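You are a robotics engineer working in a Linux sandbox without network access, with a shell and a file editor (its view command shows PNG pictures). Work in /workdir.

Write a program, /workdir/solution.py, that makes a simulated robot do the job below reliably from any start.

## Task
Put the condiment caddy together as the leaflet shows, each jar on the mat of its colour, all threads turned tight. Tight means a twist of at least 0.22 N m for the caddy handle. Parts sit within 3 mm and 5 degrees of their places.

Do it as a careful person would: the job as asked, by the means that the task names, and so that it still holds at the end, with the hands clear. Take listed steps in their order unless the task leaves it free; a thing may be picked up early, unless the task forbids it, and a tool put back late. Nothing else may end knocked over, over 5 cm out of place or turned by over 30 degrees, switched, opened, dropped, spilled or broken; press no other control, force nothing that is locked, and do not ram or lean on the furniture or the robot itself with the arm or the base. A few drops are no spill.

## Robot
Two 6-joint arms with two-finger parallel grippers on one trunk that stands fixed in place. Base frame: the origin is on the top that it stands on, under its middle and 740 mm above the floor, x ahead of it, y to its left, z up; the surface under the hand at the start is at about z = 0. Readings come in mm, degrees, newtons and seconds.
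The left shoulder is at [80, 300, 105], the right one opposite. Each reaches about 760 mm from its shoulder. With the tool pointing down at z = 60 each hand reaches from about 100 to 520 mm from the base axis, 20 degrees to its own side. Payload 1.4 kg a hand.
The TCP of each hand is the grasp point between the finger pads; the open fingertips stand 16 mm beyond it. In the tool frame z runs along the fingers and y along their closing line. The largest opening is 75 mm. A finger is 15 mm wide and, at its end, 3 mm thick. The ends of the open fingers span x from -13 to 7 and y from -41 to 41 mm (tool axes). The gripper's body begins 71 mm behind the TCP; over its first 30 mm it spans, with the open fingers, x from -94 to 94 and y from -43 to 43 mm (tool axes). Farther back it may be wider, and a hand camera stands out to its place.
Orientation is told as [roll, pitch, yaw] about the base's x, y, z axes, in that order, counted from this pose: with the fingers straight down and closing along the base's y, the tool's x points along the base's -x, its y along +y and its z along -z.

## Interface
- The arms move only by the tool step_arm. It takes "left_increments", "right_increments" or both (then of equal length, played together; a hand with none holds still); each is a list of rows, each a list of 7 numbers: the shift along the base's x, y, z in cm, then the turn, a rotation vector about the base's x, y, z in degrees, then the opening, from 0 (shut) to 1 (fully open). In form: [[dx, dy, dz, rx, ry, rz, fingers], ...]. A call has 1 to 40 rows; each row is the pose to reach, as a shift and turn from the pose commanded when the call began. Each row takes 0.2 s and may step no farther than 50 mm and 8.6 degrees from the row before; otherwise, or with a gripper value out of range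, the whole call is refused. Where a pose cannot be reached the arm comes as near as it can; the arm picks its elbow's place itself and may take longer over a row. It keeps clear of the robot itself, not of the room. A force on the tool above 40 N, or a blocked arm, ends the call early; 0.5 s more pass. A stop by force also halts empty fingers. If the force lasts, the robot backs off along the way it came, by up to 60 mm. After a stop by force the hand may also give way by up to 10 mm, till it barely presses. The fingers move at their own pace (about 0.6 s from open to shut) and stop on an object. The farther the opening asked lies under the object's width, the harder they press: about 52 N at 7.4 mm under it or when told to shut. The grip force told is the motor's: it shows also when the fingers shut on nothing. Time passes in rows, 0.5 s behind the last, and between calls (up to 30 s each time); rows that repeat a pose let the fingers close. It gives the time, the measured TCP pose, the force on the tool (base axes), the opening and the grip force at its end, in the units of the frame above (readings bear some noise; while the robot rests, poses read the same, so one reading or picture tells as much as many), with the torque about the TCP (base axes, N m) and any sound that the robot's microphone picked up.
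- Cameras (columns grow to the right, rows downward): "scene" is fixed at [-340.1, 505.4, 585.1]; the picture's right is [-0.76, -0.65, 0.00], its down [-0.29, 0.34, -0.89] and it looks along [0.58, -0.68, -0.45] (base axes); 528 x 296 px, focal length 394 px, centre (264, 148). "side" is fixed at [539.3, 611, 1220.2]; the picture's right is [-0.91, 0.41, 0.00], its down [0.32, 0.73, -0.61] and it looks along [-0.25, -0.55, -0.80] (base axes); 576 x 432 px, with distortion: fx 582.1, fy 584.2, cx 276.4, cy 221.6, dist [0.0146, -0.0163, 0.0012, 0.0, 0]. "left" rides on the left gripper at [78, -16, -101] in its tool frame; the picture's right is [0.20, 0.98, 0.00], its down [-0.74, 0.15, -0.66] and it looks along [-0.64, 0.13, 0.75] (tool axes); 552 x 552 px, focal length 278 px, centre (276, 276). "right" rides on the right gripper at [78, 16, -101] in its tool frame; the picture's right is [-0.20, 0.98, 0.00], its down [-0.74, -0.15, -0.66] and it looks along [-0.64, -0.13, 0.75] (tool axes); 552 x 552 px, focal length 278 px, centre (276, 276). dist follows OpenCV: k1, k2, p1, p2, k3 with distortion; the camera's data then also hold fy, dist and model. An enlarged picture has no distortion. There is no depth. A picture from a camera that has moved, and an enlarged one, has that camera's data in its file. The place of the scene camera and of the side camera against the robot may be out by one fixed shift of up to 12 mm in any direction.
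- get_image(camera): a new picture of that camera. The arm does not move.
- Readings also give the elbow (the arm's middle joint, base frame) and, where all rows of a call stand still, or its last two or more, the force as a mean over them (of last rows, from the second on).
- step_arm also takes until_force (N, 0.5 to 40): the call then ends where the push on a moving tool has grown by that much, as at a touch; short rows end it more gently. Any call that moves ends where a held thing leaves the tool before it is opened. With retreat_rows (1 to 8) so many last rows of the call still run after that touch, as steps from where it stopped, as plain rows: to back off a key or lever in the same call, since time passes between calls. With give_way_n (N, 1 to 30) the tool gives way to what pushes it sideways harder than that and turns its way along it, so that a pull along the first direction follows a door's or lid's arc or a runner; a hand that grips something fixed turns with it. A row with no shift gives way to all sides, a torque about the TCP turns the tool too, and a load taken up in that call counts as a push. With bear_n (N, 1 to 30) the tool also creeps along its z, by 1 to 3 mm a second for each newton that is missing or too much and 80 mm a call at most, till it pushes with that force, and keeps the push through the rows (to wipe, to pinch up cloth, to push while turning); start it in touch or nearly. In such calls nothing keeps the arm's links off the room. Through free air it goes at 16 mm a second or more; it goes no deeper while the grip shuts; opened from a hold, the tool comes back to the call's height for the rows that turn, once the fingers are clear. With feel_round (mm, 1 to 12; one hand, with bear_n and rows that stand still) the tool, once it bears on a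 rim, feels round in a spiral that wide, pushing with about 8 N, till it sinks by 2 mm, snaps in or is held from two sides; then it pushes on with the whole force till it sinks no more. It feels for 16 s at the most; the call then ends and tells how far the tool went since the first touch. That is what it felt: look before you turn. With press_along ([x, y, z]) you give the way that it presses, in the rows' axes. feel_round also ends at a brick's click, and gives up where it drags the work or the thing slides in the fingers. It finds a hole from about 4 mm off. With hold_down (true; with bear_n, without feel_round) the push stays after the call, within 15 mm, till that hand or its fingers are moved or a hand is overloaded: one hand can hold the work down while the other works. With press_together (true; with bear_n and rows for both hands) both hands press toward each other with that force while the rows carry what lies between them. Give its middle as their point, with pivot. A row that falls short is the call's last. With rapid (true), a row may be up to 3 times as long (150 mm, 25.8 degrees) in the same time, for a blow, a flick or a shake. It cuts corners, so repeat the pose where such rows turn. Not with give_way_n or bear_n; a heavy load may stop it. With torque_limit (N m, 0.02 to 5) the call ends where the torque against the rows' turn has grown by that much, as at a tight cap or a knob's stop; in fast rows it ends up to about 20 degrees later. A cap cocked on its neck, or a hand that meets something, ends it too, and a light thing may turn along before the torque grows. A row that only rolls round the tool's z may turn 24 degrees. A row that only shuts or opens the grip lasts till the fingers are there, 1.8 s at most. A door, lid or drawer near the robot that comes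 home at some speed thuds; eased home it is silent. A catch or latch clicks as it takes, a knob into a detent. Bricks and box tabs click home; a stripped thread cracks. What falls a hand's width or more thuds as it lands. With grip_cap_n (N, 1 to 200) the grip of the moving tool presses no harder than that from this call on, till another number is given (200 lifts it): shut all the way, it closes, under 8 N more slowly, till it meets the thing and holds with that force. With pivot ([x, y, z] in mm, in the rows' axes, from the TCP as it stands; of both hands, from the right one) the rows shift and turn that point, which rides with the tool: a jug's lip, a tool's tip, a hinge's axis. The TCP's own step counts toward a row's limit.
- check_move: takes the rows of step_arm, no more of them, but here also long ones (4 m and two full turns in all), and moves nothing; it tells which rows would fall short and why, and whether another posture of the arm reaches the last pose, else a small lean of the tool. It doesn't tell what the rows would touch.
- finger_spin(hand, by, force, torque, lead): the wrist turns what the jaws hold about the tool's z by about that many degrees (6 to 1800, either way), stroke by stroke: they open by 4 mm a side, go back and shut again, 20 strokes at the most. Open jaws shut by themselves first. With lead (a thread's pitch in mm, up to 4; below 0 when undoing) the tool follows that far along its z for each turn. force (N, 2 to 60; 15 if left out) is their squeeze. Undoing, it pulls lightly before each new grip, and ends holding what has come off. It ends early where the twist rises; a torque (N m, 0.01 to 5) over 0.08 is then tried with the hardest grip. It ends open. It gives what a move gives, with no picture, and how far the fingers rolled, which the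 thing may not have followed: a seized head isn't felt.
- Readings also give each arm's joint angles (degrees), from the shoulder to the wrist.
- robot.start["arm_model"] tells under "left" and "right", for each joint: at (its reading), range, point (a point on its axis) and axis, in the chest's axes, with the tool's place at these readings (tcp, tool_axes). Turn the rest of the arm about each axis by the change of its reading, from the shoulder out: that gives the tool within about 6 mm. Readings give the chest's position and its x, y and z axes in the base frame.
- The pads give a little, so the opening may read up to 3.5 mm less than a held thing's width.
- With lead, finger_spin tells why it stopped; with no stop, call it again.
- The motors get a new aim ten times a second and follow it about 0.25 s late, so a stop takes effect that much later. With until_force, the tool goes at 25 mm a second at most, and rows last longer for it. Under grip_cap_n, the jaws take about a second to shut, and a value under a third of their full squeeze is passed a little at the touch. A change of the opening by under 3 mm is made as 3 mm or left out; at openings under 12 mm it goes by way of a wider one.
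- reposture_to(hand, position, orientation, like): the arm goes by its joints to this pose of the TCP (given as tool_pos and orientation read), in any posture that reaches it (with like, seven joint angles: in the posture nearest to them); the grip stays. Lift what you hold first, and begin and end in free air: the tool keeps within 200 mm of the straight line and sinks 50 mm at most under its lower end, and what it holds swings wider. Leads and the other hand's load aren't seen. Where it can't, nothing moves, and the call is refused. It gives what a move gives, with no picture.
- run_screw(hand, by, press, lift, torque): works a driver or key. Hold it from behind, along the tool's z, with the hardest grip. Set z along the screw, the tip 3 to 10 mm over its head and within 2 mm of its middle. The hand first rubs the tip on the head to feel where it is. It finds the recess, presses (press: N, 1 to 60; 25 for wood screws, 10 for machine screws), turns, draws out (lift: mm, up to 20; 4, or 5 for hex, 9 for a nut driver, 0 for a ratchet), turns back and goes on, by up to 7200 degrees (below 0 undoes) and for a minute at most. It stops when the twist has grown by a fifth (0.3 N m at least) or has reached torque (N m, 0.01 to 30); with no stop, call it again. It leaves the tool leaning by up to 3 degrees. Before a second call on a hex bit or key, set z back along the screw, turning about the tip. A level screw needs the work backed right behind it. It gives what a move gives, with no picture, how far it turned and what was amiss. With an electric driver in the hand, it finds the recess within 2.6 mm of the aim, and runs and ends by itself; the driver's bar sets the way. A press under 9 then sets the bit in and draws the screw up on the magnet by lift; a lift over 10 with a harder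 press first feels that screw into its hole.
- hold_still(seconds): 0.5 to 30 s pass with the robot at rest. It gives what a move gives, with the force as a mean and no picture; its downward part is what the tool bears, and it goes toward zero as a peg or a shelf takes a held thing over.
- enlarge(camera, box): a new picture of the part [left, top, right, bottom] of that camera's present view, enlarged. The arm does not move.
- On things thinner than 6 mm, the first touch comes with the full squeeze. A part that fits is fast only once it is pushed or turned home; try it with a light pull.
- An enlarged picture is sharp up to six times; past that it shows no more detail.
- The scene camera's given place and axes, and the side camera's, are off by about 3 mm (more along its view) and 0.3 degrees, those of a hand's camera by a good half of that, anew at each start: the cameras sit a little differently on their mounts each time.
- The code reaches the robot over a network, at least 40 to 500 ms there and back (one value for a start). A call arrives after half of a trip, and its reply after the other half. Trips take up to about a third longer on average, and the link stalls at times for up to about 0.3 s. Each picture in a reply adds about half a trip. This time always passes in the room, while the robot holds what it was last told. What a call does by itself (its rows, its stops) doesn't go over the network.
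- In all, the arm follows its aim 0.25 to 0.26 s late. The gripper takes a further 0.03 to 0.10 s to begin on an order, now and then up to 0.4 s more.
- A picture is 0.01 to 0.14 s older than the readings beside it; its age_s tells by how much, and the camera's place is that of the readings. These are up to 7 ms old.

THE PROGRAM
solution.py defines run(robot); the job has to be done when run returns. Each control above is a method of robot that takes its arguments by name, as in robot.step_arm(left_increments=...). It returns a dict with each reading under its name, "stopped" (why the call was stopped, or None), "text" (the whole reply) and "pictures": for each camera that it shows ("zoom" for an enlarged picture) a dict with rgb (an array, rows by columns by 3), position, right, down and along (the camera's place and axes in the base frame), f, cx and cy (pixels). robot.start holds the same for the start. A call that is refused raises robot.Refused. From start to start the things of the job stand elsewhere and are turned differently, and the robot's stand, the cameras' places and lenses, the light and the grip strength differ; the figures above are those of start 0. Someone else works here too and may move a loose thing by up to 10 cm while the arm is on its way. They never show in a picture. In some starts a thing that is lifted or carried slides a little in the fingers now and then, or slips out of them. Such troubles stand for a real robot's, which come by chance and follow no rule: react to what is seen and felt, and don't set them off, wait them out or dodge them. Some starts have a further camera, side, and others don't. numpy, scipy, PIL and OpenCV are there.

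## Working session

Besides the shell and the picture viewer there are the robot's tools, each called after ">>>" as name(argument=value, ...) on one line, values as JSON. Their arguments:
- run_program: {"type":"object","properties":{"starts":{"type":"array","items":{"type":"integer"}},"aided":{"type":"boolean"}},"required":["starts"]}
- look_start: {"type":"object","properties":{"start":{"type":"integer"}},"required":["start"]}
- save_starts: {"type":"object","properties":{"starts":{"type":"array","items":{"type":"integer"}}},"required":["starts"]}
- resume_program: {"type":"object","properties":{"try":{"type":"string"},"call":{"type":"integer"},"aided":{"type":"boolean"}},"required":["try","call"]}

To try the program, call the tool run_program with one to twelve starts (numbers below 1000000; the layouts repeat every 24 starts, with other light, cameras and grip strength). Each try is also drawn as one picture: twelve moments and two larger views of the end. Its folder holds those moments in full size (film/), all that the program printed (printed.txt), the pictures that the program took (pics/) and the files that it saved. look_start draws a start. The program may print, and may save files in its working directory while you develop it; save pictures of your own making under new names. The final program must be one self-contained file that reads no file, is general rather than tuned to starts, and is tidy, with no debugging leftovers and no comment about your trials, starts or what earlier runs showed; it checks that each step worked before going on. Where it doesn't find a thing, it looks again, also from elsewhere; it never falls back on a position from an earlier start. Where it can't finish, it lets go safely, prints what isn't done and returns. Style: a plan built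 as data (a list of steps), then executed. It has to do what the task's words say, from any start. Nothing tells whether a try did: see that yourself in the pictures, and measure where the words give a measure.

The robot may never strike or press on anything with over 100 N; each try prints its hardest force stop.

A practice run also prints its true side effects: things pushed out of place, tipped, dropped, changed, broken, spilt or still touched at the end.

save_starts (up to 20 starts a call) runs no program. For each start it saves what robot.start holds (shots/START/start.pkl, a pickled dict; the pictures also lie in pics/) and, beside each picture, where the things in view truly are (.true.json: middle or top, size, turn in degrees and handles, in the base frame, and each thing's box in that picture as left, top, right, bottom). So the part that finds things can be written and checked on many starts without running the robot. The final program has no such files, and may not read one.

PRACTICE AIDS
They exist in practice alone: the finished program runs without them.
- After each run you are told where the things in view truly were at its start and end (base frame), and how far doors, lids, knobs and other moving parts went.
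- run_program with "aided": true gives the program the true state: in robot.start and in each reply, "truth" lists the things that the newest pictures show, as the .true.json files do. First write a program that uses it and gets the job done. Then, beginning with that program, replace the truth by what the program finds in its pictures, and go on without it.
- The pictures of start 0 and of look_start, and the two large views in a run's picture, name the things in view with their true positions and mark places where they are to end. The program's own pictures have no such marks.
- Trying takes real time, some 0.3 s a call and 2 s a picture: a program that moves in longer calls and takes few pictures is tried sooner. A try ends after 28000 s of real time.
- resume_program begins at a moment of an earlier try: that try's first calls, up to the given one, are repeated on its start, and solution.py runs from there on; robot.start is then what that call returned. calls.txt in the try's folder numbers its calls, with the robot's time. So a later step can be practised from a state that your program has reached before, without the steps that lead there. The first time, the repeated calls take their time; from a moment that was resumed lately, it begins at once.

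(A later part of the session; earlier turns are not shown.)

```bash
cd /workdir && cat src/c_vision.py src/e_survey.py
```

```text
# ---------------------------------------------------------------- pictures

def tone(rgb):
    """Brightness (played down) and two colour ratios, which shadows leave alone."""
    red, green, blue = np.moveaxis(np.log(np.asarray(rgb, np.float32) + 5), -1, 0)
    return np.stack([0.25 * green, 1.5 * (red - green), green - blue], -1)


def evened(tones):
    """Take the light's strength and cast out of a picture, going by the bare table in it."""
    small = cv2.resize(tones, None, fx=0.125, fy=0.125, interpolation=cv2.INTER_AREA) - tone(TABLE)
    weights = np.exp(-np.square(small[..., 1:] / 0.1).sum(-1, keepdims=True))
    sums = np.dstack([small * weights, weights])
    sums = cv2.GaussianBlur(sums, (0, 0), 3) + 0.03 * sums.mean((0, 1))
    return tones - cv2.resize(sums[..., :3] / (sums[..., 3:] + 1e-4), tones.shape[1::-1])


def sample(image, pixels):
    """An image's values at a table of (column, row) places."""
    return cv2.remap(image, (pixels - 0.5).astype(np.float32), None, cv2.INTER_LINEAR, borderMode=cv2.BORDER_REPLICATE)


def trace(pieces, eye, rays):
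    """For each ray the number of the first piece that it meets (-1: none), and how far off that is."""
    first, depth = np.full(len(rays), -1), np.full(len(rays), np.inf)
    for number, (pose, solid) in enumerate(pieces):
        met = solid.hit((eye - pose[:3, 3]) @ pose[:3, :3], rays @ pose[:3, :3])
        first[met < depth] = number
        depth = np.minimum(depth, met)
    return first, depth


@dataclass
class Outline:
    """Points on a thing's edges (in its frame), their outward directions in a picture and the change of tone there."""
    points: np.ndarray
    normals: np.ndarray
    contrast: np.ndarray
    share: float


class View:
    """A hand camera's picture, with the posture that it was taken in."""

    def __init__(self, arm, picture):
        self.arm, self.q = arm, arm.q
        axes, _, mirror = np.linalg.svd(np.array([picture["right"], picture["down"], picture["along"]], float).T)
        given = shift(picture["position"])
        given[:3, :3] = axes @ mirror
        self.mount = inverse(arm.reading) @ given
        self.focal, self.centre = picture["f"], np.array([picture["cx"], picture["cy"]])
        self.rgb = cv2.GaussianBlur(picture["rgb"].astype(np.float32), (0, 0), 0.6)
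        self.tone = evened(tone(cv2.GaussianBlur(self.rgb, (0, 0), 0.7)))
        self.clear = np.zeros(self.rgb.shape[:2], np.float32)
        self.clear[4:-4, 4:-4] = 1
        self.camera = self.mount
        for solid in hand_solids(round(arm.width), arm.side)[:-1]:
            hull = cv2.convexHull(self.pixels(solid.corners).astype(np.int32))
            cv2.fillConvexPoly(self.clear, hull, 0)
            cv2.polylines(self.clear, [hull], True, 0, 7)
        self.camera = self.camera_with(arm.errors)

    def camera_with(self, errors):
        return true_tool(self.arm.side, errors, self.q) @ self.mount @ nudge(errors[12:])

    def local(self, points):
        return (points - self.camera[:3, 3]) @ self.camera[:3, :3]

    def pixels(self, points):
        local = self.local(points)
        return self.centre + self.focal * local[..., :2] / np.maximum(local[..., 2:], 20)

    def rays(self, pixels):
        return unit(np.c_[(pixels - self.centre) / self.focal, np.ones(len(pixels))]) @ self.camera[:3, :3].T

    def shows(self, points):
        return (sample(self.clear, self.pixels(points)[None])[0] > 0.9) & (self.local(points)[:, 2] > 20)

    def outline(self, thing, others=(), spacing=3.0):
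        """The edges of a thing that this picture should show."""
        pieces = [piece for each in (thing, *others) for piece in each.pieces() if piece[1].colour]
        points, normals, owners = [], [], []
        for number, solid in enumerate(solid for solid in thing.kind.solids if solid.colour):
            flat = self.pixels(carried(thing.pose, solid.corners)).astype(np.float32)
            loops = [(solid.corners[cv2.convexHull(flat, returnPoints=False)[:, 0]], 1)]
            loops += [(circle(radius, z, at), -1) for *at, radius in solid.bores for z in solid.corners[[0, -1], 2]]
            for loop, outward in loops:
                loop = np.r_[loop, loop[:1]]
                flat = self.pixels(carried(thing.pose, loop))
                runs = np.diff(flat, axis=0)
                way = np.r_[0, np.cumsum(np.linalg.norm(runs, axis=1) + 1e-6)]
                count = int(np.clip(way[-1] / spacing, 8, 100))
                marks = (np.arange(count) + 0.5) * way[-1] / count
                outward *= np.sign(cv2.contourArea(flat.astype(np.float32), True))
                points.append(np.array([np.interp(marks, way, column) for column in loop.T]).T)
                normals.append(unit(runs[np.searchsorted(way, marks) - 1])[:, ::-1] * (outward, -outward))
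                owners += [number] * count
        points, normals = np.concatenate(points), np.concatenate(normals)
        places = carried(thing.pose, points)
        pixels, eye = self.pixels(places), self.camera[:3, 3]
        inner, _ = trace(pieces, eye, self.rays(pixels - 0.7 * normals))
        outer, depth = trace(pieces, eye, self.rays(pixels + 1.5 * normals))
        tones = tone([solid.colour for _, solid in pieces] + [TABLE])
        contrast = tones[inner] - tones[outer]
        kept = ((inner == owners) & (depth > np.linalg.norm(places - eye, axis=1) - 5)
                & (np.linalg.norm(contrast, axis=1) > 0.12))
        shown = kept & self.shows(places)
        return Outline(points[shown], normals[shown], contrast[shown], shown.sum() / max(kept.sum(), 1))

    def response(self, outline, pixels):
        """How well the change of tone at these places (..., point, 2) agrees with an outline's, from 0 to 1."""
        change = sample(self.tone, pixels - 1.5 * outline.normals) - sample(self.tone, pixels + 1.5 * outline.normals)
        along = (change * unit(outline.contrast)).sum(-1)
        return along / (np.abs(along) + 0.35 * np.linalg.norm(outline.contrast, axis=1))

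    def edges(self, outline, pose, reach):
        """The edge nearest each point of an outline: where it is, and how clearly it shows."""
        pixels = self.pixels(carried(pose, outline.points))
        offsets = np.arange(-reach, reach + 0.1, 0.5)
        response = self.response(outline, pixels + offsets[:, None, None] * outline.normals)
        best = np.argmax(response * (1 - 0.25 * (offsets[:, None] / reach) ** 2), axis=0)
        pixels = pixels + offsets[best, None] * outline.normals
        offsets = np.arange(-2, 2.1, 0.5)
        profile = sample(self.rgb, pixels + offsets[:, None, None] * outline.normals)
        slope = np.maximum((np.diff(profile, axis=0) * unit(profile[-1] - profile[0])).sum(-1), 1e-3) ** 2
        pixels = pixels + ((offsets[1:] - 0.25) @ slope / slope.sum(0))[:, None] * outline.normals
        return pixels, np.clip((response.max(0) - 0.2) / 0.3, 0, 1)


# ---------------------------------------------------------------- fitting a thing to pictures

ON_TABLE = np.array([20, 20, 1.0, 0.3, 0.3, 10])
ANYHOW = np.array([40, 40, 40, 6, 6, 10])
EDGE_ERROR, SWELL = 1.5, 0.7
FREEDOMS = ("x", "y", "z", "roll", "pitch", "yaw")


@dataclass
class Fit:
    pose: np.ndarray
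    quality: float
    information: np.ndarray


def fit(views, thing, others=(), spread=ON_TABLE, reaches=(5, 3, 2), frame=None):
    """Move a thing's model onto its edges.  It may differ by about `spread` from its pose, in the axes of `frame`.

    All edges together may lie about SWELL pixels outside the outline without that moving the model.
    """
    frame = shift(thing.pose[:3, 3]) if frame is None else frame
    pose = thing.pose
    prior = np.diag(1.0 / np.square(spread))
    if thing.kind.spin == ROUND:
        axis = pose[:3, 2] @ frame[:3, :3]
        prior[3:, 3:] += 100 * np.outer(axis, axis)
    swell = 0.0
    for reach in reaches:
        found = []
        for view in views:
            outline = view.outline(Thing(thing.kind, pose), others)
            if len(outline.points) >= 8:
                found.append((view, outline, *view.edges(outline, pose, reach)))
        if not found:
            return Fit(thing.pose, 0.0, prior)
        clearness = np.concatenate([each[3] for each in found])
        for scale in np.array([1, 0.7, 0.5, 0.4]) * reach:
            misses, slopes = map(np.concatenate, zip(*(edge_misses(*each[:3], pose, frame) for each in found)))
            weights = clearness / (1 + ((misses - swell) / scale) ** 2) ** 2 / EDGE_ERROR ** 2
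            shares = weights / (weights.sum() + SWELL ** -2)
            weighted = (slopes - shares @ slopes) * weights[:, None]
            information = weighted.T @ slopes + prior
            moved = as_six(inverse(frame) @ pose @ inverse(thing.pose) @ frame)
            step = np.linalg.solve(information, misses @ weighted - prior @ moved)
            swell = np.clip(shares @ (misses - slopes @ step), -SWELL, SWELL)
            pose = frame @ nudge(moved + step) @ inverse(frame) @ thing.pose
    return Fit(pose, float(np.mean(clearness * (np.abs(misses - swell) < 1.3))), information)


def edge_misses(view, outline, edges, pose, frame):
    """How far (px) the edges lie outside the outline, and how the outline follows a shift and turn in a frame."""
    places = carried(pose, outline.points)
    local = view.local(places)
    outward = np.c_[outline.normals, -(outline.normals * local[:, :2]).sum(1) / local[:, 2]]
    outward = view.focal * outward / local[:, 2:] @ view.camera[:3, :3].T @ frame[:3, :3]
    levers = carried(inverse(frame), places)
    return (((edges - view.pixels(places)) * outline.normals).sum(1),
            np.c_[outward, np.radians(np.cross(levers, outward))])


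def scan(view, thing, others, frame, spans):
    """The pose at which a thing's outline agrees best with a picture, among shifts and turns in a frame's axes.

    `spans` gives the values to try for some of x, y, z, roll, pitch and yaw.
    """
    outline = view.outline(thing, others, 4.0)
    if len(outline.points) == 0:
        return thing.pose
    moves = np.array(list(itertools.product(*(spans.get(name, [0]) for name in FREEDOMS))), float)
    poses = frame @ np.array([nudge(move) for move in moves]) @ inverse(frame) @ thing.pose
    places = outline.points @ poses[:, :3, :3].transpose(0, 2, 1) + poses[:, None, :3, 3]
    return poses[np.argmax(view.response(outline, view.pixels(places)).mean(1) - 3e-3 * np.linalg.norm(moves, axis=1))]


def refit(view, thing, others, spread, frame, scans):
    """Fit a thing where it is thought to be, or farther off if one of some scans clearly shows it better there."""
    best = fit([view], thing, others, spread, (3, 2), frame)
    for spans in scans:
        if best.quality < 0.85:
            guess = scan(view, Thing(thing.kind, best.pose), others, frame, spans)
            far = fit([view], Thing(thing.kind, guess), others, spread, (3, 2), frame)
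            best = far if far.quality > best.quality + 0.12 else best
    return best


# ---------------------------------------------------------------- searching the table

TABLE_AREA = np.array([[-20.0, -860.0], [700.0, 860.0]])


def plan_view(views, level, cell, known):
    """The tones that the pictures show on a level plane over the table; NaN where none of them does."""
    xs, ys = (np.arange(low, high, cell) for low, high in TABLE_AREA.T)
    places = np.stack(np.meshgrid(xs, ys, [level], indexing="ij"), -1)[:, :, 0]
    layers = []
    for view in views:
        pixels = view.pixels(places)
        steep = unit(view.camera[:3, 3] - places)[..., 2] > 0.55
        shown = (sample(view.clear, pixels) > 0.9) & steep & (view.local(places)[..., 2] > 20)
        layers.append(np.where(shown[..., None], sample(view.tone, pixels), np.nan))
    layers = np.sort(layers, axis=0)
    count = np.isfinite(layers).sum(0, keepdims=True)
    plan = (np.take_along_axis(layers, (count - 1) // 2, 0) + np.take_along_axis(layers, count // 2, 0))[0] / 2
    for pose, solid in (piece for thing in known for piece in thing.pieces()):
        corners = (carried(pose, solid.corners)[:, :2] - TABLE_AREA[0]) / cell
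        cv2.fillConvexPoly(plan, cv2.convexHull(corners[:, ::-1].round().astype(np.int32)), tone(TABLE).tolist())
    return plan


@functools.lru_cache(None)
def stencils(kind, level, cell):
    """For each resting pose of a kind: where its colours, and the table around it, lie as seen from above."""
    size = max(np.linalg.norm(carried(kind.rests[level][0], solid.corners)[:, :2], axis=1).max() for solid in kind.solids)
    ticks = np.arange(-(size // cell) - 5, size // cell + 6) * cell
    rays = unit(np.array([(x, y, -2e4) for x in ticks for y in ticks]))
    result = []
    for rest in kind.rests[level]:
        pieces = [(rest, solid) for solid in kind.solids if solid.colour]
        first = trace(pieces, 2e4 * Z, rays)[0].reshape(len(ticks), -1)
        masks = {TABLE: cv2.dilate(np.float32(first >= 0), np.ones((9, 9))) * (first < 0)}
        for number, (_, solid) in enumerate(pieces):
            masks[solid.colour] = masks.get(solid.colour, 0) + np.float32(first == number)
        masks = {colour: mask / math.sqrt(mask.sum()) for colour, mask in masks.items() if mask.sum() >= 6}
        total = sum(mask.sum() for mask in masks.values())
        result.append({colour: mask / total for colour, mask in masks.items()})
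    return result


def sightings(views, kind, level, known, count):
    """The likeliest poses of a kind of thing, as seen from above, each with its likeness."""
    cell = 6.0 if kind in (BASE, LEAFLET) else 3.0
    plan = plan_view(views, level, cell, known)
    margin = len(stencils(kind, level, cell)[0][TABLE]) // 2
    size = [fft.next_fast_len(length + margin, True) for length in plan.shape[:2]]
    likeness = {}
    for colour in set().union(*stencils(kind, level, cell)) - {TABLE}:
        misfit = np.square(plan - tone(colour)).sum(-1) / max(np.square(tone(colour) - tone(TABLE)).sum(), 0.06)
        likeness[colour] = np.clip(1 - misfit, 0, 1)
    likeness[TABLE] = 0.6 * (1 - np.max(list(likeness.values()), axis=0))
    spectra = {colour: fft.rfft2(np.nan_to_num(each, nan=0.2), size) for colour, each in likeness.items()}
    scores = np.array([fft.irfft2(sum(spectra[colour] * fft.rfft2(mask[::-1, ::-1], size) for colour, mask in masks.items()),
                                  size)[margin:, margin:] for masks in stencils(kind, level, cell)])
    best, found = scores.max(0), []
    for _ in range(count):
        row, column = np.unravel_index(best.argmax(), best.shape)
        x, y = TABLE_AREA[0] + cell * np.array([row, column])
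        found.append((best[row, column], shift(x, y, 0) @ kind.rests[level][scores[:, row, column].argmax()]))
        cv2.circle(best, (int(column), int(row)), int(24 / cell), 0, -1)
    return found


# ---------------------------------------------------------------- calibration

def base_in(view, guess=None):
    """The base as a single picture shows it, or None.  Without a guess the whole picture is searched."""
    if guess is None:
        likeness, guess = sightings([view], BASE, BASE_TOP, [], 1)[0]
        if likeness < 0.42:
            return None
    frame = guess @ shift(0, 0, BASE_TOP)
    result = fit([view], Thing(BASE, guess), spread=ANYHOW, reaches=(12, 8, 5, 3, 2), frame=frame)
    shown = view.outline(Thing(BASE, result.pose)).share
    return result if result.quality > 0.6 and shown > 0.35 else None


def calibrate(arms, records):
    """Choose the arms' errors so that all pictures put the base in one place, and return that place.

    A record is a view, the base's top as its camera sees it, and the weights of that measurement.
    """
    count = len(ERROR_MEAN)

    def errors_of(arm, values):
        return ERROR_MEAN + ERROR_SPREAD * values[count * arms.index(arm):][:count]

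    def misses(values):
        top = inverse(standing(*values[-3:-1], BASE_TOP, values[-1]))
        seen = [weights @ as_six(top @ view.camera_with(errors_of(view.arm, values)) @ relative)
                for view, relative, weights in records]
        at_home = [step_between(forward(arm.side, HOME), true_tool(arm.side, errors_of(arm, values), HOME))[:3] / 4
                   for arm in arms]
        return np.r_[values[:-3], np.ravel(at_home), np.ravel([six / (1 + six @ six / 30) ** 0.25 for six in seen])]

    first = records[0][0].camera @ records[0][1]
    start = np.r_[np.ravel([(arm.errors - ERROR_MEAN) / ERROR_SPREAD for arm in arms]), first[:2, 3], heading(first[:, 0])]
    values = least_squares(misses, start, method="lm", ftol=1e-5).x
    for arm in arms:
        arm.errors = errors_of(arm, values)
    return standing(*values[-3:-1], 0, values[-1])


def base_record(view, result):
    scatter = np.linalg.inv(result.information) / 9 + np.diag([0.4, 0.4, 0.4, 0.1, 0.1, 0.1]) ** 2
    return (view, inverse(view.camera) @ result.pose @ shift(0, 0, BASE_TOP),
            np.linalg.inv(np.linalg.cholesky(scatter)))


# ---------------------------------------------------------------- finding the parts

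def best_views(views, thing, others, count):
    """The pictures that show a thing best."""
    corners = carried(thing.pose, np.concatenate([solid.corners[::5] for solid in thing.kind.solids]))
    worth = [view.shows(corners).mean() ** 2 / np.linalg.norm(view.local(corners.mean(0))) for view in views]
    ranked = [views[k] for k in np.argsort(worth)[::-1][:count + 2] if worth[k] > 0]
    return [view for view in ranked if len(view.outline(thing, others).points) >= 12][:count]


def in_hole(thing):
    return thing.kind is SPOON and lean(thing.pose) < 45


def leeway(thing):
    """By about how much a thing at rest may differ from the pose that it is thought to have."""
    return np.array([1, 1, 0.3, 1.5, 1.5, 0.3]) if in_hole(thing) else ON_TABLE


def overlapping(thing, others):
    """Whether a thing would stand where another one is."""
    def inside(a, b):
        points = np.concatenate([(solid.corners * 0.8 + solid.middle * 0.2)[::3] for solid in a.kind.solids]
                                + [[solid.middle for solid in a.kind.solids]])
        points = carried(inverse(b.pose) @ a.pose, points)
        return any(solid.distance(points).min() < -0.5 for solid in b.kind.solids)
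    return any(inside(thing, other) or inside(other, thing) for other in others
               if not (in_hole(thing) and other.kind is RACK))


def candidates(views, kind, known, count):
    """Where the pictures may show a kind of thing, best first, each place with a mark from 0 to 1."""
    guesses = [guess for level in kind.rests for guess in sightings(views, kind, level, known, count + 3)]
    guesses += [(0.8, rack.pose @ hole) for rack in known if rack.kind is RACK and kind is SPOON for hole in RACK_HOLES]
    found = []
    for likeness, pose in guesses:
        thing = Thing(kind, pose)
        chosen = best_views(views, thing, known, 4) if likeness > 0.3 and not overlapping(thing, known) else []
        if chosen:
            reaches = (40, 20, 10, 5, 3) if kind is LEAFLET else (6, 4, 3, 2)
            thing.pose = fit(chosen, thing, known, leeway(thing), reaches).pose
            marks = [fit([view], thing, known, np.minimum(leeway(thing), 2), (3, 2)).quality for view in chosen]
            found.append((likeness * sum(marks) / (len(marks) + 0.3) / 0.6, thing))
    return sorted(found, key=lambda pair: -pair[0])
```

```bash
cd /workdir && cat src/f_planning.py src/g_bench.py
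```

```text
# ---------------------------------------------------------------- keeping clear

FAR = 30.0
TIGHT = 1.0
ABOVE_PARTS = 85.0


@functools.lru_cache(None)
def skin(solid):
    """Points spread over a piece's surface."""
    spacing = 5 if solid.radius < 30 else 10
    points = [solid.corners]
    for a, b, c in solid.corners[ConvexHull(solid.corners).simplices]:
        count = int(max(np.linalg.norm([b - a, c - a, c - b], axis=1)) / spacing * 1.5) + 1
        shares = np.array([(i, j) for i in range(count + 1) for j in range(count + 1 - i)]) / count
        points.append(a + shares @ [b - a, c - a])
    points = np.concatenate(points)
    return points[np.unique((points / spacing).round(), axis=0, return_index=True)[1]]


@functools.lru_cache(None)
def skin_of(solids):
    return np.concatenate([skin(solid) for solid in solids if not solid.flat])


def links(arm, q):
    """The shoulder, the elbow and the two wrist joints."""
    angles = np.radians([90, q[1], q[1] + q[2] - ELBOW_ZERO, q[1] + q[2] + q[3]])
    steps = np.c_[np.sin(angles), 0 * angles, np.cos(angles)] * [[SHOULDER_OUT], [UPPER_ARM], [FOREARM], [WRIST]]
    return carried(shift(arm_root(arm.side)) @ turn(Z, q[0]), np.cumsum(steps, axis=0))


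class Space:
    """The room that an arm has among the things and the other arm, if that is given."""

    def __init__(self, arm, other, things):
        pieces = [piece for thing in (*things, Thing(TRUNK, np.eye(4))) for piece in thing.pieces() if not piece[1].flat]
        if other:
            joints = links(other, other.q)
            pieces += [(np.eye(4), capsule(a, b, 45)) for a, b in zip(joints, joints[1:])]
            pieces += [(other.tool, solid) for solid in hand_solids(FULL_OPENING, other.side)]
        self.arm = arm
        self.pieces = [(inverse(pose), solid) for pose, solid in pieces]
        self.middles = np.array([carried(pose, solid.middle) for pose, solid in pieces])
        self.radii = np.array([solid.radius for _, solid in pieces])

    def distance(self, points, limit=FAR):
        """How near the points come to anything but the table; the limit at most."""
        middle = (points.min(0) + points.max(0)) / 2
        reach = np.linalg.norm(points - middle, axis=1).max()
        for k in np.flatnonzero(np.linalg.norm(self.middles - middle, axis=1) < self.radii + reach + limit):
            into, solid = self.pieces[k]
            local = carried(into, points)
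            near = np.all(np.abs(local - solid.middle) < solid.half + max(limit, 0), axis=1)
            if near.any():
                limit = min(limit, solid.distance(local[near]).min())
        return limit

    def clearance(self, q, opening, load=None, hold=None):
        """The narrowest gap that the arm leaves in a posture, and the height of its lowest point."""
        tool = self.arm.tool_at(q)
        solids = hand_solids(round(opening), self.arm.side)
        fingers, body = carried(tool, skin_of(solids[:-3])), carried(tool, skin_of(solids[-3:]))
        joints = links(self.arm, q)
        bones = np.concatenate([np.linspace(a, b, 8)[3:] for a, b in zip(joints, joints[1:])])
        gap = min(self.distance(fingers), self.distance(body, FAR + 3) - 3, self.distance(bones, FAR + 38) - 38)
        lowest = min(fingers[:, 2].min(), body[:, 2].min() - 3)
        if load:
            points = carried(tool @ hold, skin_of(tuple(load.solids)))
            gap, lowest = min(gap, self.distance(points)), min(lowest, points[:, 2].min())
        return gap, lowest


# ---------------------------------------------------------------- ways through the air

def polar(arm, T):
    """A tool pose as its bearing and distance from the arm's foot, its height, its yaw from that bearing, tilt and roll."""
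    offset = T[:3, 3] - arm_root(arm.side)
    yaw, roll = heading(T[:3, 1]) - 90, math.degrees(math.asin(T[2, 1]))
    ahead, _, up = T[:3, 2] @ (turn(Z, yaw) @ turn(X, roll))[:3, :3]
    return np.array([heading(offset), math.hypot(*offset[:2]), T[2, 3], wrapped(yaw - heading(offset)),
                     heading((-up, ahead)), roll])


def from_polar(arm, bearing, distance, height, yaw, tilt, roll=0.0):
    x, y, _ = arm_root(arm.side) + distance * turn(Z, bearing)[:3, 0]
    return standing(x, y, height, bearing + yaw) @ turn(X, roll) @ turn(Y, -tilt) @ FINGERS_DOWN


def ways(arm, goal, drawn_in, most_lean):
    """Lists of postures that lead to a goal posture: up, across (drawn in to a distance, if given) and down again."""
    @functools.lru_cache(None)
    def posture(*place):
        return arm.solve_leaning(from_polar(arm, *place), most_lean)

    def lifted(place, height):
        while height > place[2] and posture(*place[:2], height, *place[3:]) is None:
            height -= 10
        return *place[:2], max(height, place[2]), *place[3:]

    ends = [tuple(polar(arm, T)) for T in (arm.tool, arm.tool_at(goal))]
    tried = set()
    for height in (0, 130, 170, 210, 250, 290):
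        vias = [lifted((end[0], drawn_in, 0, 0, end[4], 0), max(height, 130)) for end in ends] if drawn_in else []
        corners = (ends[0], lifted(ends[0], height), *vias, lifted(ends[1], height), ends[1])
        if corners not in tried:
            tried.add(corners)
            places = [place for a, b in zip(corners, corners[1:])
                      for place in np.linspace(a, b, math.ceil(np.abs(np.subtract(b, a) / [5, 25, 20, 10, 10, 10]).max()) + 1)[1:]]
            postures = [posture(*place) for place in places[:-1]]
            if all(q is not None for q in postures):
                yield postures + [goal]


def route(space, goal):
    """The way to a posture that is shortest for the room that it leaves."""
    arm = space.arm
    load = arm.load and arm.load.kind
    gap_at = functools.partial(space.clearance, opening=max(arm.opening, arm.width), load=load, hold=arm.hold)
    at_ends = min(gap_at(arm.q)[0], gap_at(goal)[0])
    best, best_cost, best_gap = None, math.inf, -math.inf
    for drawn_in in (None, 330, 240, 170):
        if best_gap > min(15.0, at_ends - 1):
            break
        for postures in ways(arm, goal, drawn_in, 10 if load in JARS.values() else 30):
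            cost, narrowest = 0.0, FAR
            for before, q in zip([arm.q] + postures, postures):
                gap, lowest = gap_at(q)
                move = step_between(forward(arm.side, before), forward(arm.side, q))
                exposed = np.linalg.norm(move[:2]) + np.linalg.norm(move[3:]) * 2
                risk = 150 / max(gap, 1) - 150 / FAR + 0.06 * max(ABOVE_PARTS - lowest, 0)
                cost += abs(move[2]) * (0.6 + 0.1 * risk) + exposed * (1 + risk)
                narrowest = min(narrowest, gap)
                if gap < min(4.0, at_ends - 0.5) or lowest < TIGHT or np.abs(q - before).max() > 45 or cost > best_cost:
                    break
            else:
                best, best_cost, best_gap = postures, cost, narrowest
    if best is None:
        raise Trouble(f"the {arm.name} arm finds no clear way")
    return best


# ---------------------------------------------------------------- choosing a grasp

SPARE_OPENING = 13.0
TAKE_RISE = 28.0


@dataclass
class Seat:
    """A place for a thing, given on a support (None: on the table).  Going in, it passes rims at these heights."""
    support: Thing
    local: np.ndarray
    rims: tuple = (0,)
    spin: int = ROUND

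    @property
    def pose(self):
        return self.support.pose @ self.local if self.support else self.local

    def turned(self):
        return [replace(self, local=self.local @ T) for T in turned(360, self.spin)]


@dataclass
class Carry:
    """An arm's way to bring a thing, which lies at `take`, to a seat.  `hold` is its pose in the tool's frame."""
    cost: float
    arm: Arm = None
    thing: Thing = None
    hold: np.ndarray = None
    take: np.ndarray = None
    seat: Seat = None


def gripping(height, yaw, tilt):
    """How the tool grips an upright thing at the origin, with its fingertips down at a height."""
    tool = tool_pose(height * Z, yaw, tilt) @ shift(0, 0, -8)
    return raised(tool, height - carried(tool, [(7, 0, 16), (-5, 0, 16)])[:, 2].min())


def grasps(thing, tilts):
    """The ways to hold a thing, each with the poses that the thing can be said to have."""
    kind, pose = thing.kind, thing.pose
    if lean(pose) < 45:
        for tilt, yaw in itertools.product(tilts, kind.faces):
            yield inverse(gripping(kind.grip, yaw, tilt)), [pose @ T for T in turned(360, kind.spin)]
        return
    for pose in [pose] + [pose @ shift(0, 0, 44) @ turn(X, 180)] * (kind is PILLAR):
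        point = carried(pose, (kind.grip + 12) * Z)
        for roll in (0,) if kind is SPOON else (0, 12, -12, 22, -22):
            dip = ((kind.width + SPARE_OPENING) / 2 + 3) * math.sin(math.radians(abs(roll)))
            depth = min(point[2] - 2 - dip, 13)
            for tilt, yaw in itertools.product(range(-35, 56, 5), (0, 180)) if depth > 2.5 else []:
                tool = shift(point) @ gripping(-depth, heading(pose[:3, 2]) + yaw, tilt)
                tool = shift(point) @ turn(pose[:3, 2], roll) @ shift(-point) @ tool
                yield inverse(tool) @ pose, [pose]


def awkwardness(space, tool, rise):
    """The cost of coming down on a tool pose from `rise` higher, obstacles aside, and the postures that it takes."""
    arm = space.arm
    postures = []
    for solve, height in ((arm.solve, 0), (arm.solve, rise), (arm.solve_leaning, rise + 30)):
        postures.append(solve(raised(tool, height)))
        if postures[-1] is None:
            return math.inf, []
    yaw, tilt, roll = np.abs(polar(arm, tool)[3:])
    margin = min(map(slack, postures[:2]))
    failed = sum(np.linalg.norm(step_between(tool, each)) < 25 for each in arm.failures)
    stretch = max(60 - postures[0][2], 0) / 8
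    return yaw / 60 + (tilt / 25) ** 2 + roll / 12 + stretch + max(5 - margin, 0) + 3 * failed, postures


def best_stance(space, tools, opening, rise, bound=math.inf):
    """The cost and the number of the easiest of some tool poses; the cost is infinite if none stays under a bound."""
    best = (math.inf, 0)
    for (cost, postures), number in sorted(zip((awkwardness(space, tool, rise) for tool in tools), itertools.count()),
                                           key=lambda entry: entry[0][0]):
        if cost >= bound:
            break
        gaps, heights = zip(*(space.clearance(q, opening) for q in postures))
        if min(gaps + heights) >= TIGHT and cost + 20 / min(gaps) - 20 / FAR < bound:
            bound = cost + 20 / min(gaps) - 20 / FAR
            best = (bound, number)
    return best


def best_seating(space, kind, hold, seat, bound=math.inf):
    """The cost of putting a held thing on a seat, and that seat turned the easiest way."""
    seats = seat.turned()
    cost, number = best_stance(space, [each.pose @ inverse(hold) for each in seats], kind.width + SPARE_OPENING,
                               seat.rims[0] + 8, bound)
    return cost, seats[number]


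def best_carry(space, thing, seat, tilts, bound=math.inf):
    """An arm's easiest way to bring a thing to a seat; its cost is infinite if none stays under a bound."""
    best = Carry(math.inf)
    for hold, poses in grasps(thing, tilts):
        cost, number = best_stance(space, [pose @ inverse(hold) for pose in poses], thing.kind.width + SPARE_OPENING,
                                   TAKE_RISE, bound)
        if cost < bound:
            more, turned_seat = best_seating(space, thing.kind, hold, seat, bound - cost)
            if cost + more < bound:
                bound = cost + more
                best = Carry(bound, space.arm, thing, hold, poses[number], turned_seat)
    return best


# ---------------------------------------------------------------- knowing where everything is

SURVEY = [(-65, 1), (-30, 1), (5, 1), (40, 1), (75, 1), (60, -1), (25, -1), (-10, -1), (-45, -1), (-75, -1)]
ALL_ROUND = [(150, 0, 15), (135, 60, 10), (125, 105, 0), (170, 0, 40), (135, -60, 10), (125, -105, 0)]
CLOSE = [(150, 35, 15), (150, -35, 15)]
WIDE = [(200, 55, 20), (220, 0, 20), (200, -55, 20)]
STOCK = {LEAFLET: 1, PLATE: 1, RACK: 1, SPOON: 4, HANDLE: 1, LID: 4, **dict.fromkeys(JARS.values(), 1), PILLAR: 4}
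POSSIBLE, SEEN, CERTAIN = 0.25, 0.35, 0.65
IN_HAND = np.array([0.8, 0.6, 3, 0.7, 3, 3])
STEADY = np.array([0.1, 0.6, 0.1, 0.7, 0.08, 3])


def parked(arm):
    return np.array([70.0 * arm.side, 0, 75, 84, 0, 0])


class Bench:
    """The two arms and the things on the table.  `caddy` lists the base and the parts that are on it."""

    def __init__(self, robot):
        self.arms = [Arm(robot, name) for name in SIDES]
        self.things = []
        self.caddy = []

    def other(self, arm):
        return self.arms[1 - self.arms.index(arm)]

    def others(self, thing):
        return [each for each in self.things if each is not thing]

    def loose(self):
        held = [arm.load for arm in self.arms]
        return [thing for thing in self.things if thing not in self.caddy + held and thing.kind is not LEAFLET]

    def missing(self, kind):
        return STOCK[kind] - sum(thing.kind is kind for thing in self.things)

    def go(self, arm, posture):
        if posture is None:
            raise Trouble(f"the {arm.name} arm cannot reach its goal")
        arm.sweep(route(Space(arm, self.other(arm), self.others(arm.load)), posture), 30 if arm.load else 45)

    def park(self, arm):
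        if np.abs(arm.q - parked(arm)).max() > 3:
            self.go(arm, parked(arm))

    # ------------------------------------------------------------ taking pictures

    def survey(self, shift_by=0):
        """Pictures of the whole table from high above it."""
        views = []
        for arm in self.arms:
            self.park(self.other(arm))
            arm.opening = 0
            postures = [np.array([swing + shift_by, 5, 75, 84, 25 * way, -100.0 * way]) * [arm.side, 1, 1, 1, arm.side, arm.side]
                        for swing, way in SURVEY]
            self.go(arm, postures[0])
            views.append(arm.look())
            for posture in postures[1:]:
                arm.sweep([posture], 45)
                views.append(arm.look())
        return views

    def glances(self, place, stances, arm=None):
        """Pictures of a place from above it, or from as near as the hand comes, at some heights, yaws and tilts."""
        arm = arm or self.arms[int(place[1, 3] < 0)]
        self.park(self.other(arm))
        arm.opening = 0
        space = Space(arm, self.other(arm), self.things)
        bearing, distance = polar(arm, place)[:2]
        views = []
        for stance in stances:
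            for nearer in (0, 40, -40, 80, -80, 120, 160, 200, 240, 280):
                posture = arm.solve_leaning(from_polar(arm, bearing, distance - nearer, *stance), 10)
                if posture is not None and space.clearance(posture, 0)[0] > 20:
                    self.go(arm, posture)
                    views.append(arm.look())
                    break
        return views

    # ------------------------------------------------------------ finding things

    def get_bearings(self):
        """Find the base, calibrate both arms on it and take stock."""
        for arm in self.arms:
            arm.opening = 0
            arm.rise(120)
            arm.sweep([parked(arm)])
        views, records = [], []
        for shift_by in (0, 12, -12):
            views = self.survey(shift_by)
            records += [base_record(view, found) for view in views for found in [base_in(view)] if found]
            if len(records) >= 2:
                break
        else:
            raise Trouble("the base is nowhere to be seen")
        base = Thing(BASE, calibrate(self.arms, records))
        self.things, self.caddy = [base], [base]
        self.take_stock(views, [LEAFLET, PLATE, RACK, SPOON])
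        for arm in self.arms[::-1]:
            close = self.glances(base.pose, ALL_ROUND, arm)
            records += [base_record(view, found) for view in close for found in [base_in(view, base.pose)] if found]
            views += close
        base.pose = calibrate(self.arms, records)
        self.take_stock(views)

    def shown(self, views, thing):
        """How well the pictures show a thing near its pose, which they correct; None if it is out of their sight."""
        others = self.others(thing)
        chosen = best_views(views, thing, others, 3)
        if not chosen:
            return None
        result = fit(chosen, thing, others, leeway(thing))
        quality = max(fit([view], Thing(thing.kind, result.pose), others, np.minimum(leeway(thing), 2), (3, 2)).quality
                      for view in chosen)
        if quality > SEEN:
            thing.pose = result.pose
        return quality

    def take_stock(self, views, kinds=STOCK):
        """Forget the things that have gone from their places, and look for those that are missing."""
        for view in views:
            view.camera = view.camera_with(view.arm.errors)
        for thing in self.loose():
            quality = self.shown(views, thing)
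            if quality is not None and quality < POSSIBLE:
                self.things.remove(thing)
        for kind in filter(self.missing, kinds):
            for mark, thing in candidates(views, kind, self.things, self.missing(kind)):
                if self.missing(kind) and mark > POSSIBLE and not overlapping(thing, self.things):
                    self.things.append(thing)
                    if mark < CERTAIN and kind is not LEAFLET and not self.confirmed(thing):
                        self.things.remove(thing)

    def confirmed(self, thing):
        return (self.shown(self.glances(thing.pose, CLOSE), thing) or 0) > SEEN + 0.1

    def search(self, place, shift_by):
        """Look round a place for what has moved, and over the whole table if something is still missing."""
        self.take_stock(self.glances(place, WIDE))
        if any(map(self.missing, STOCK)):
            self.take_stock(self.survey(shift_by))

    # ------------------------------------------------------------ keeping track of them

    def refresh(self, view, thing, span=10):
        """Correct a thing's pose by a picture."""
        spans = dict.fromkeys(("roll", "pitch") if in_hole(thing) else ("x", "y"), range(-span, span + 1))
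        result = refit(view, thing, self.others(thing), leeway(thing), shift(thing.pose[:3, 3]), [spans])
        if result.quality < SEEN:
            raise Trouble(f"the {thing.kind.name} is not where it was")
        thing.pose = result.pose

    def refresh_support(self, view, support):
        """Correct the pose of the caddy or the rack, with all that stands in it."""
        if support in self.caddy:
            group = self.caddy
            guide = next((thing for thing in group if thing.kind is PLATE), support)
        else:
            group = [support, *filter(in_hole, self.loose())]
            guide = support
        before = guide.pose
        self.refresh(view, guide)
        for thing in group:
            if thing is not guide:
                thing.pose = guide.pose @ inverse(before) @ thing.pose

    def locate(self, view, thing, span=10):
        """Correct a loose thing's pose; first that of the rack, if it stands in it."""
        for rack in self.things:
            if rack.kind is RACK and in_hole(thing):
                self.refresh_support(view, rack)
        self.refresh(view, thing, span)

    def refresh_hold(self, view):
        """See whether the thing in the hand has slid or swung."""
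        arm = view.arm
        tool = arm.tool
        frame = standing(*tool[:3, 3], heading(tool[:3, 1]) - 90)
        swings = np.arange(-15, 15.1, 1.5)
        scans = [dict(x=(-3, 0, 3), z=range(-15, 6), pitch=swings)]
        if arm.load.kind is PLATE:
            scans = [dict(z=range(-12, 4, 3), pitch=swings[7:14], yaw=swings), *scans]
        others = self.others(arm.load)
        steady = fit([view], arm.load, others, STEADY, (3, 2), frame)
        moved = refit(view, arm.load, others, IN_HAND, frame, scans)
        result = moved if moved.quality > steady.quality + 0.08 else steady
        if result.quality > POSSIBLE:
            arm.hold, arm.load.pose = inverse(tool) @ result.pose, result.pose
```

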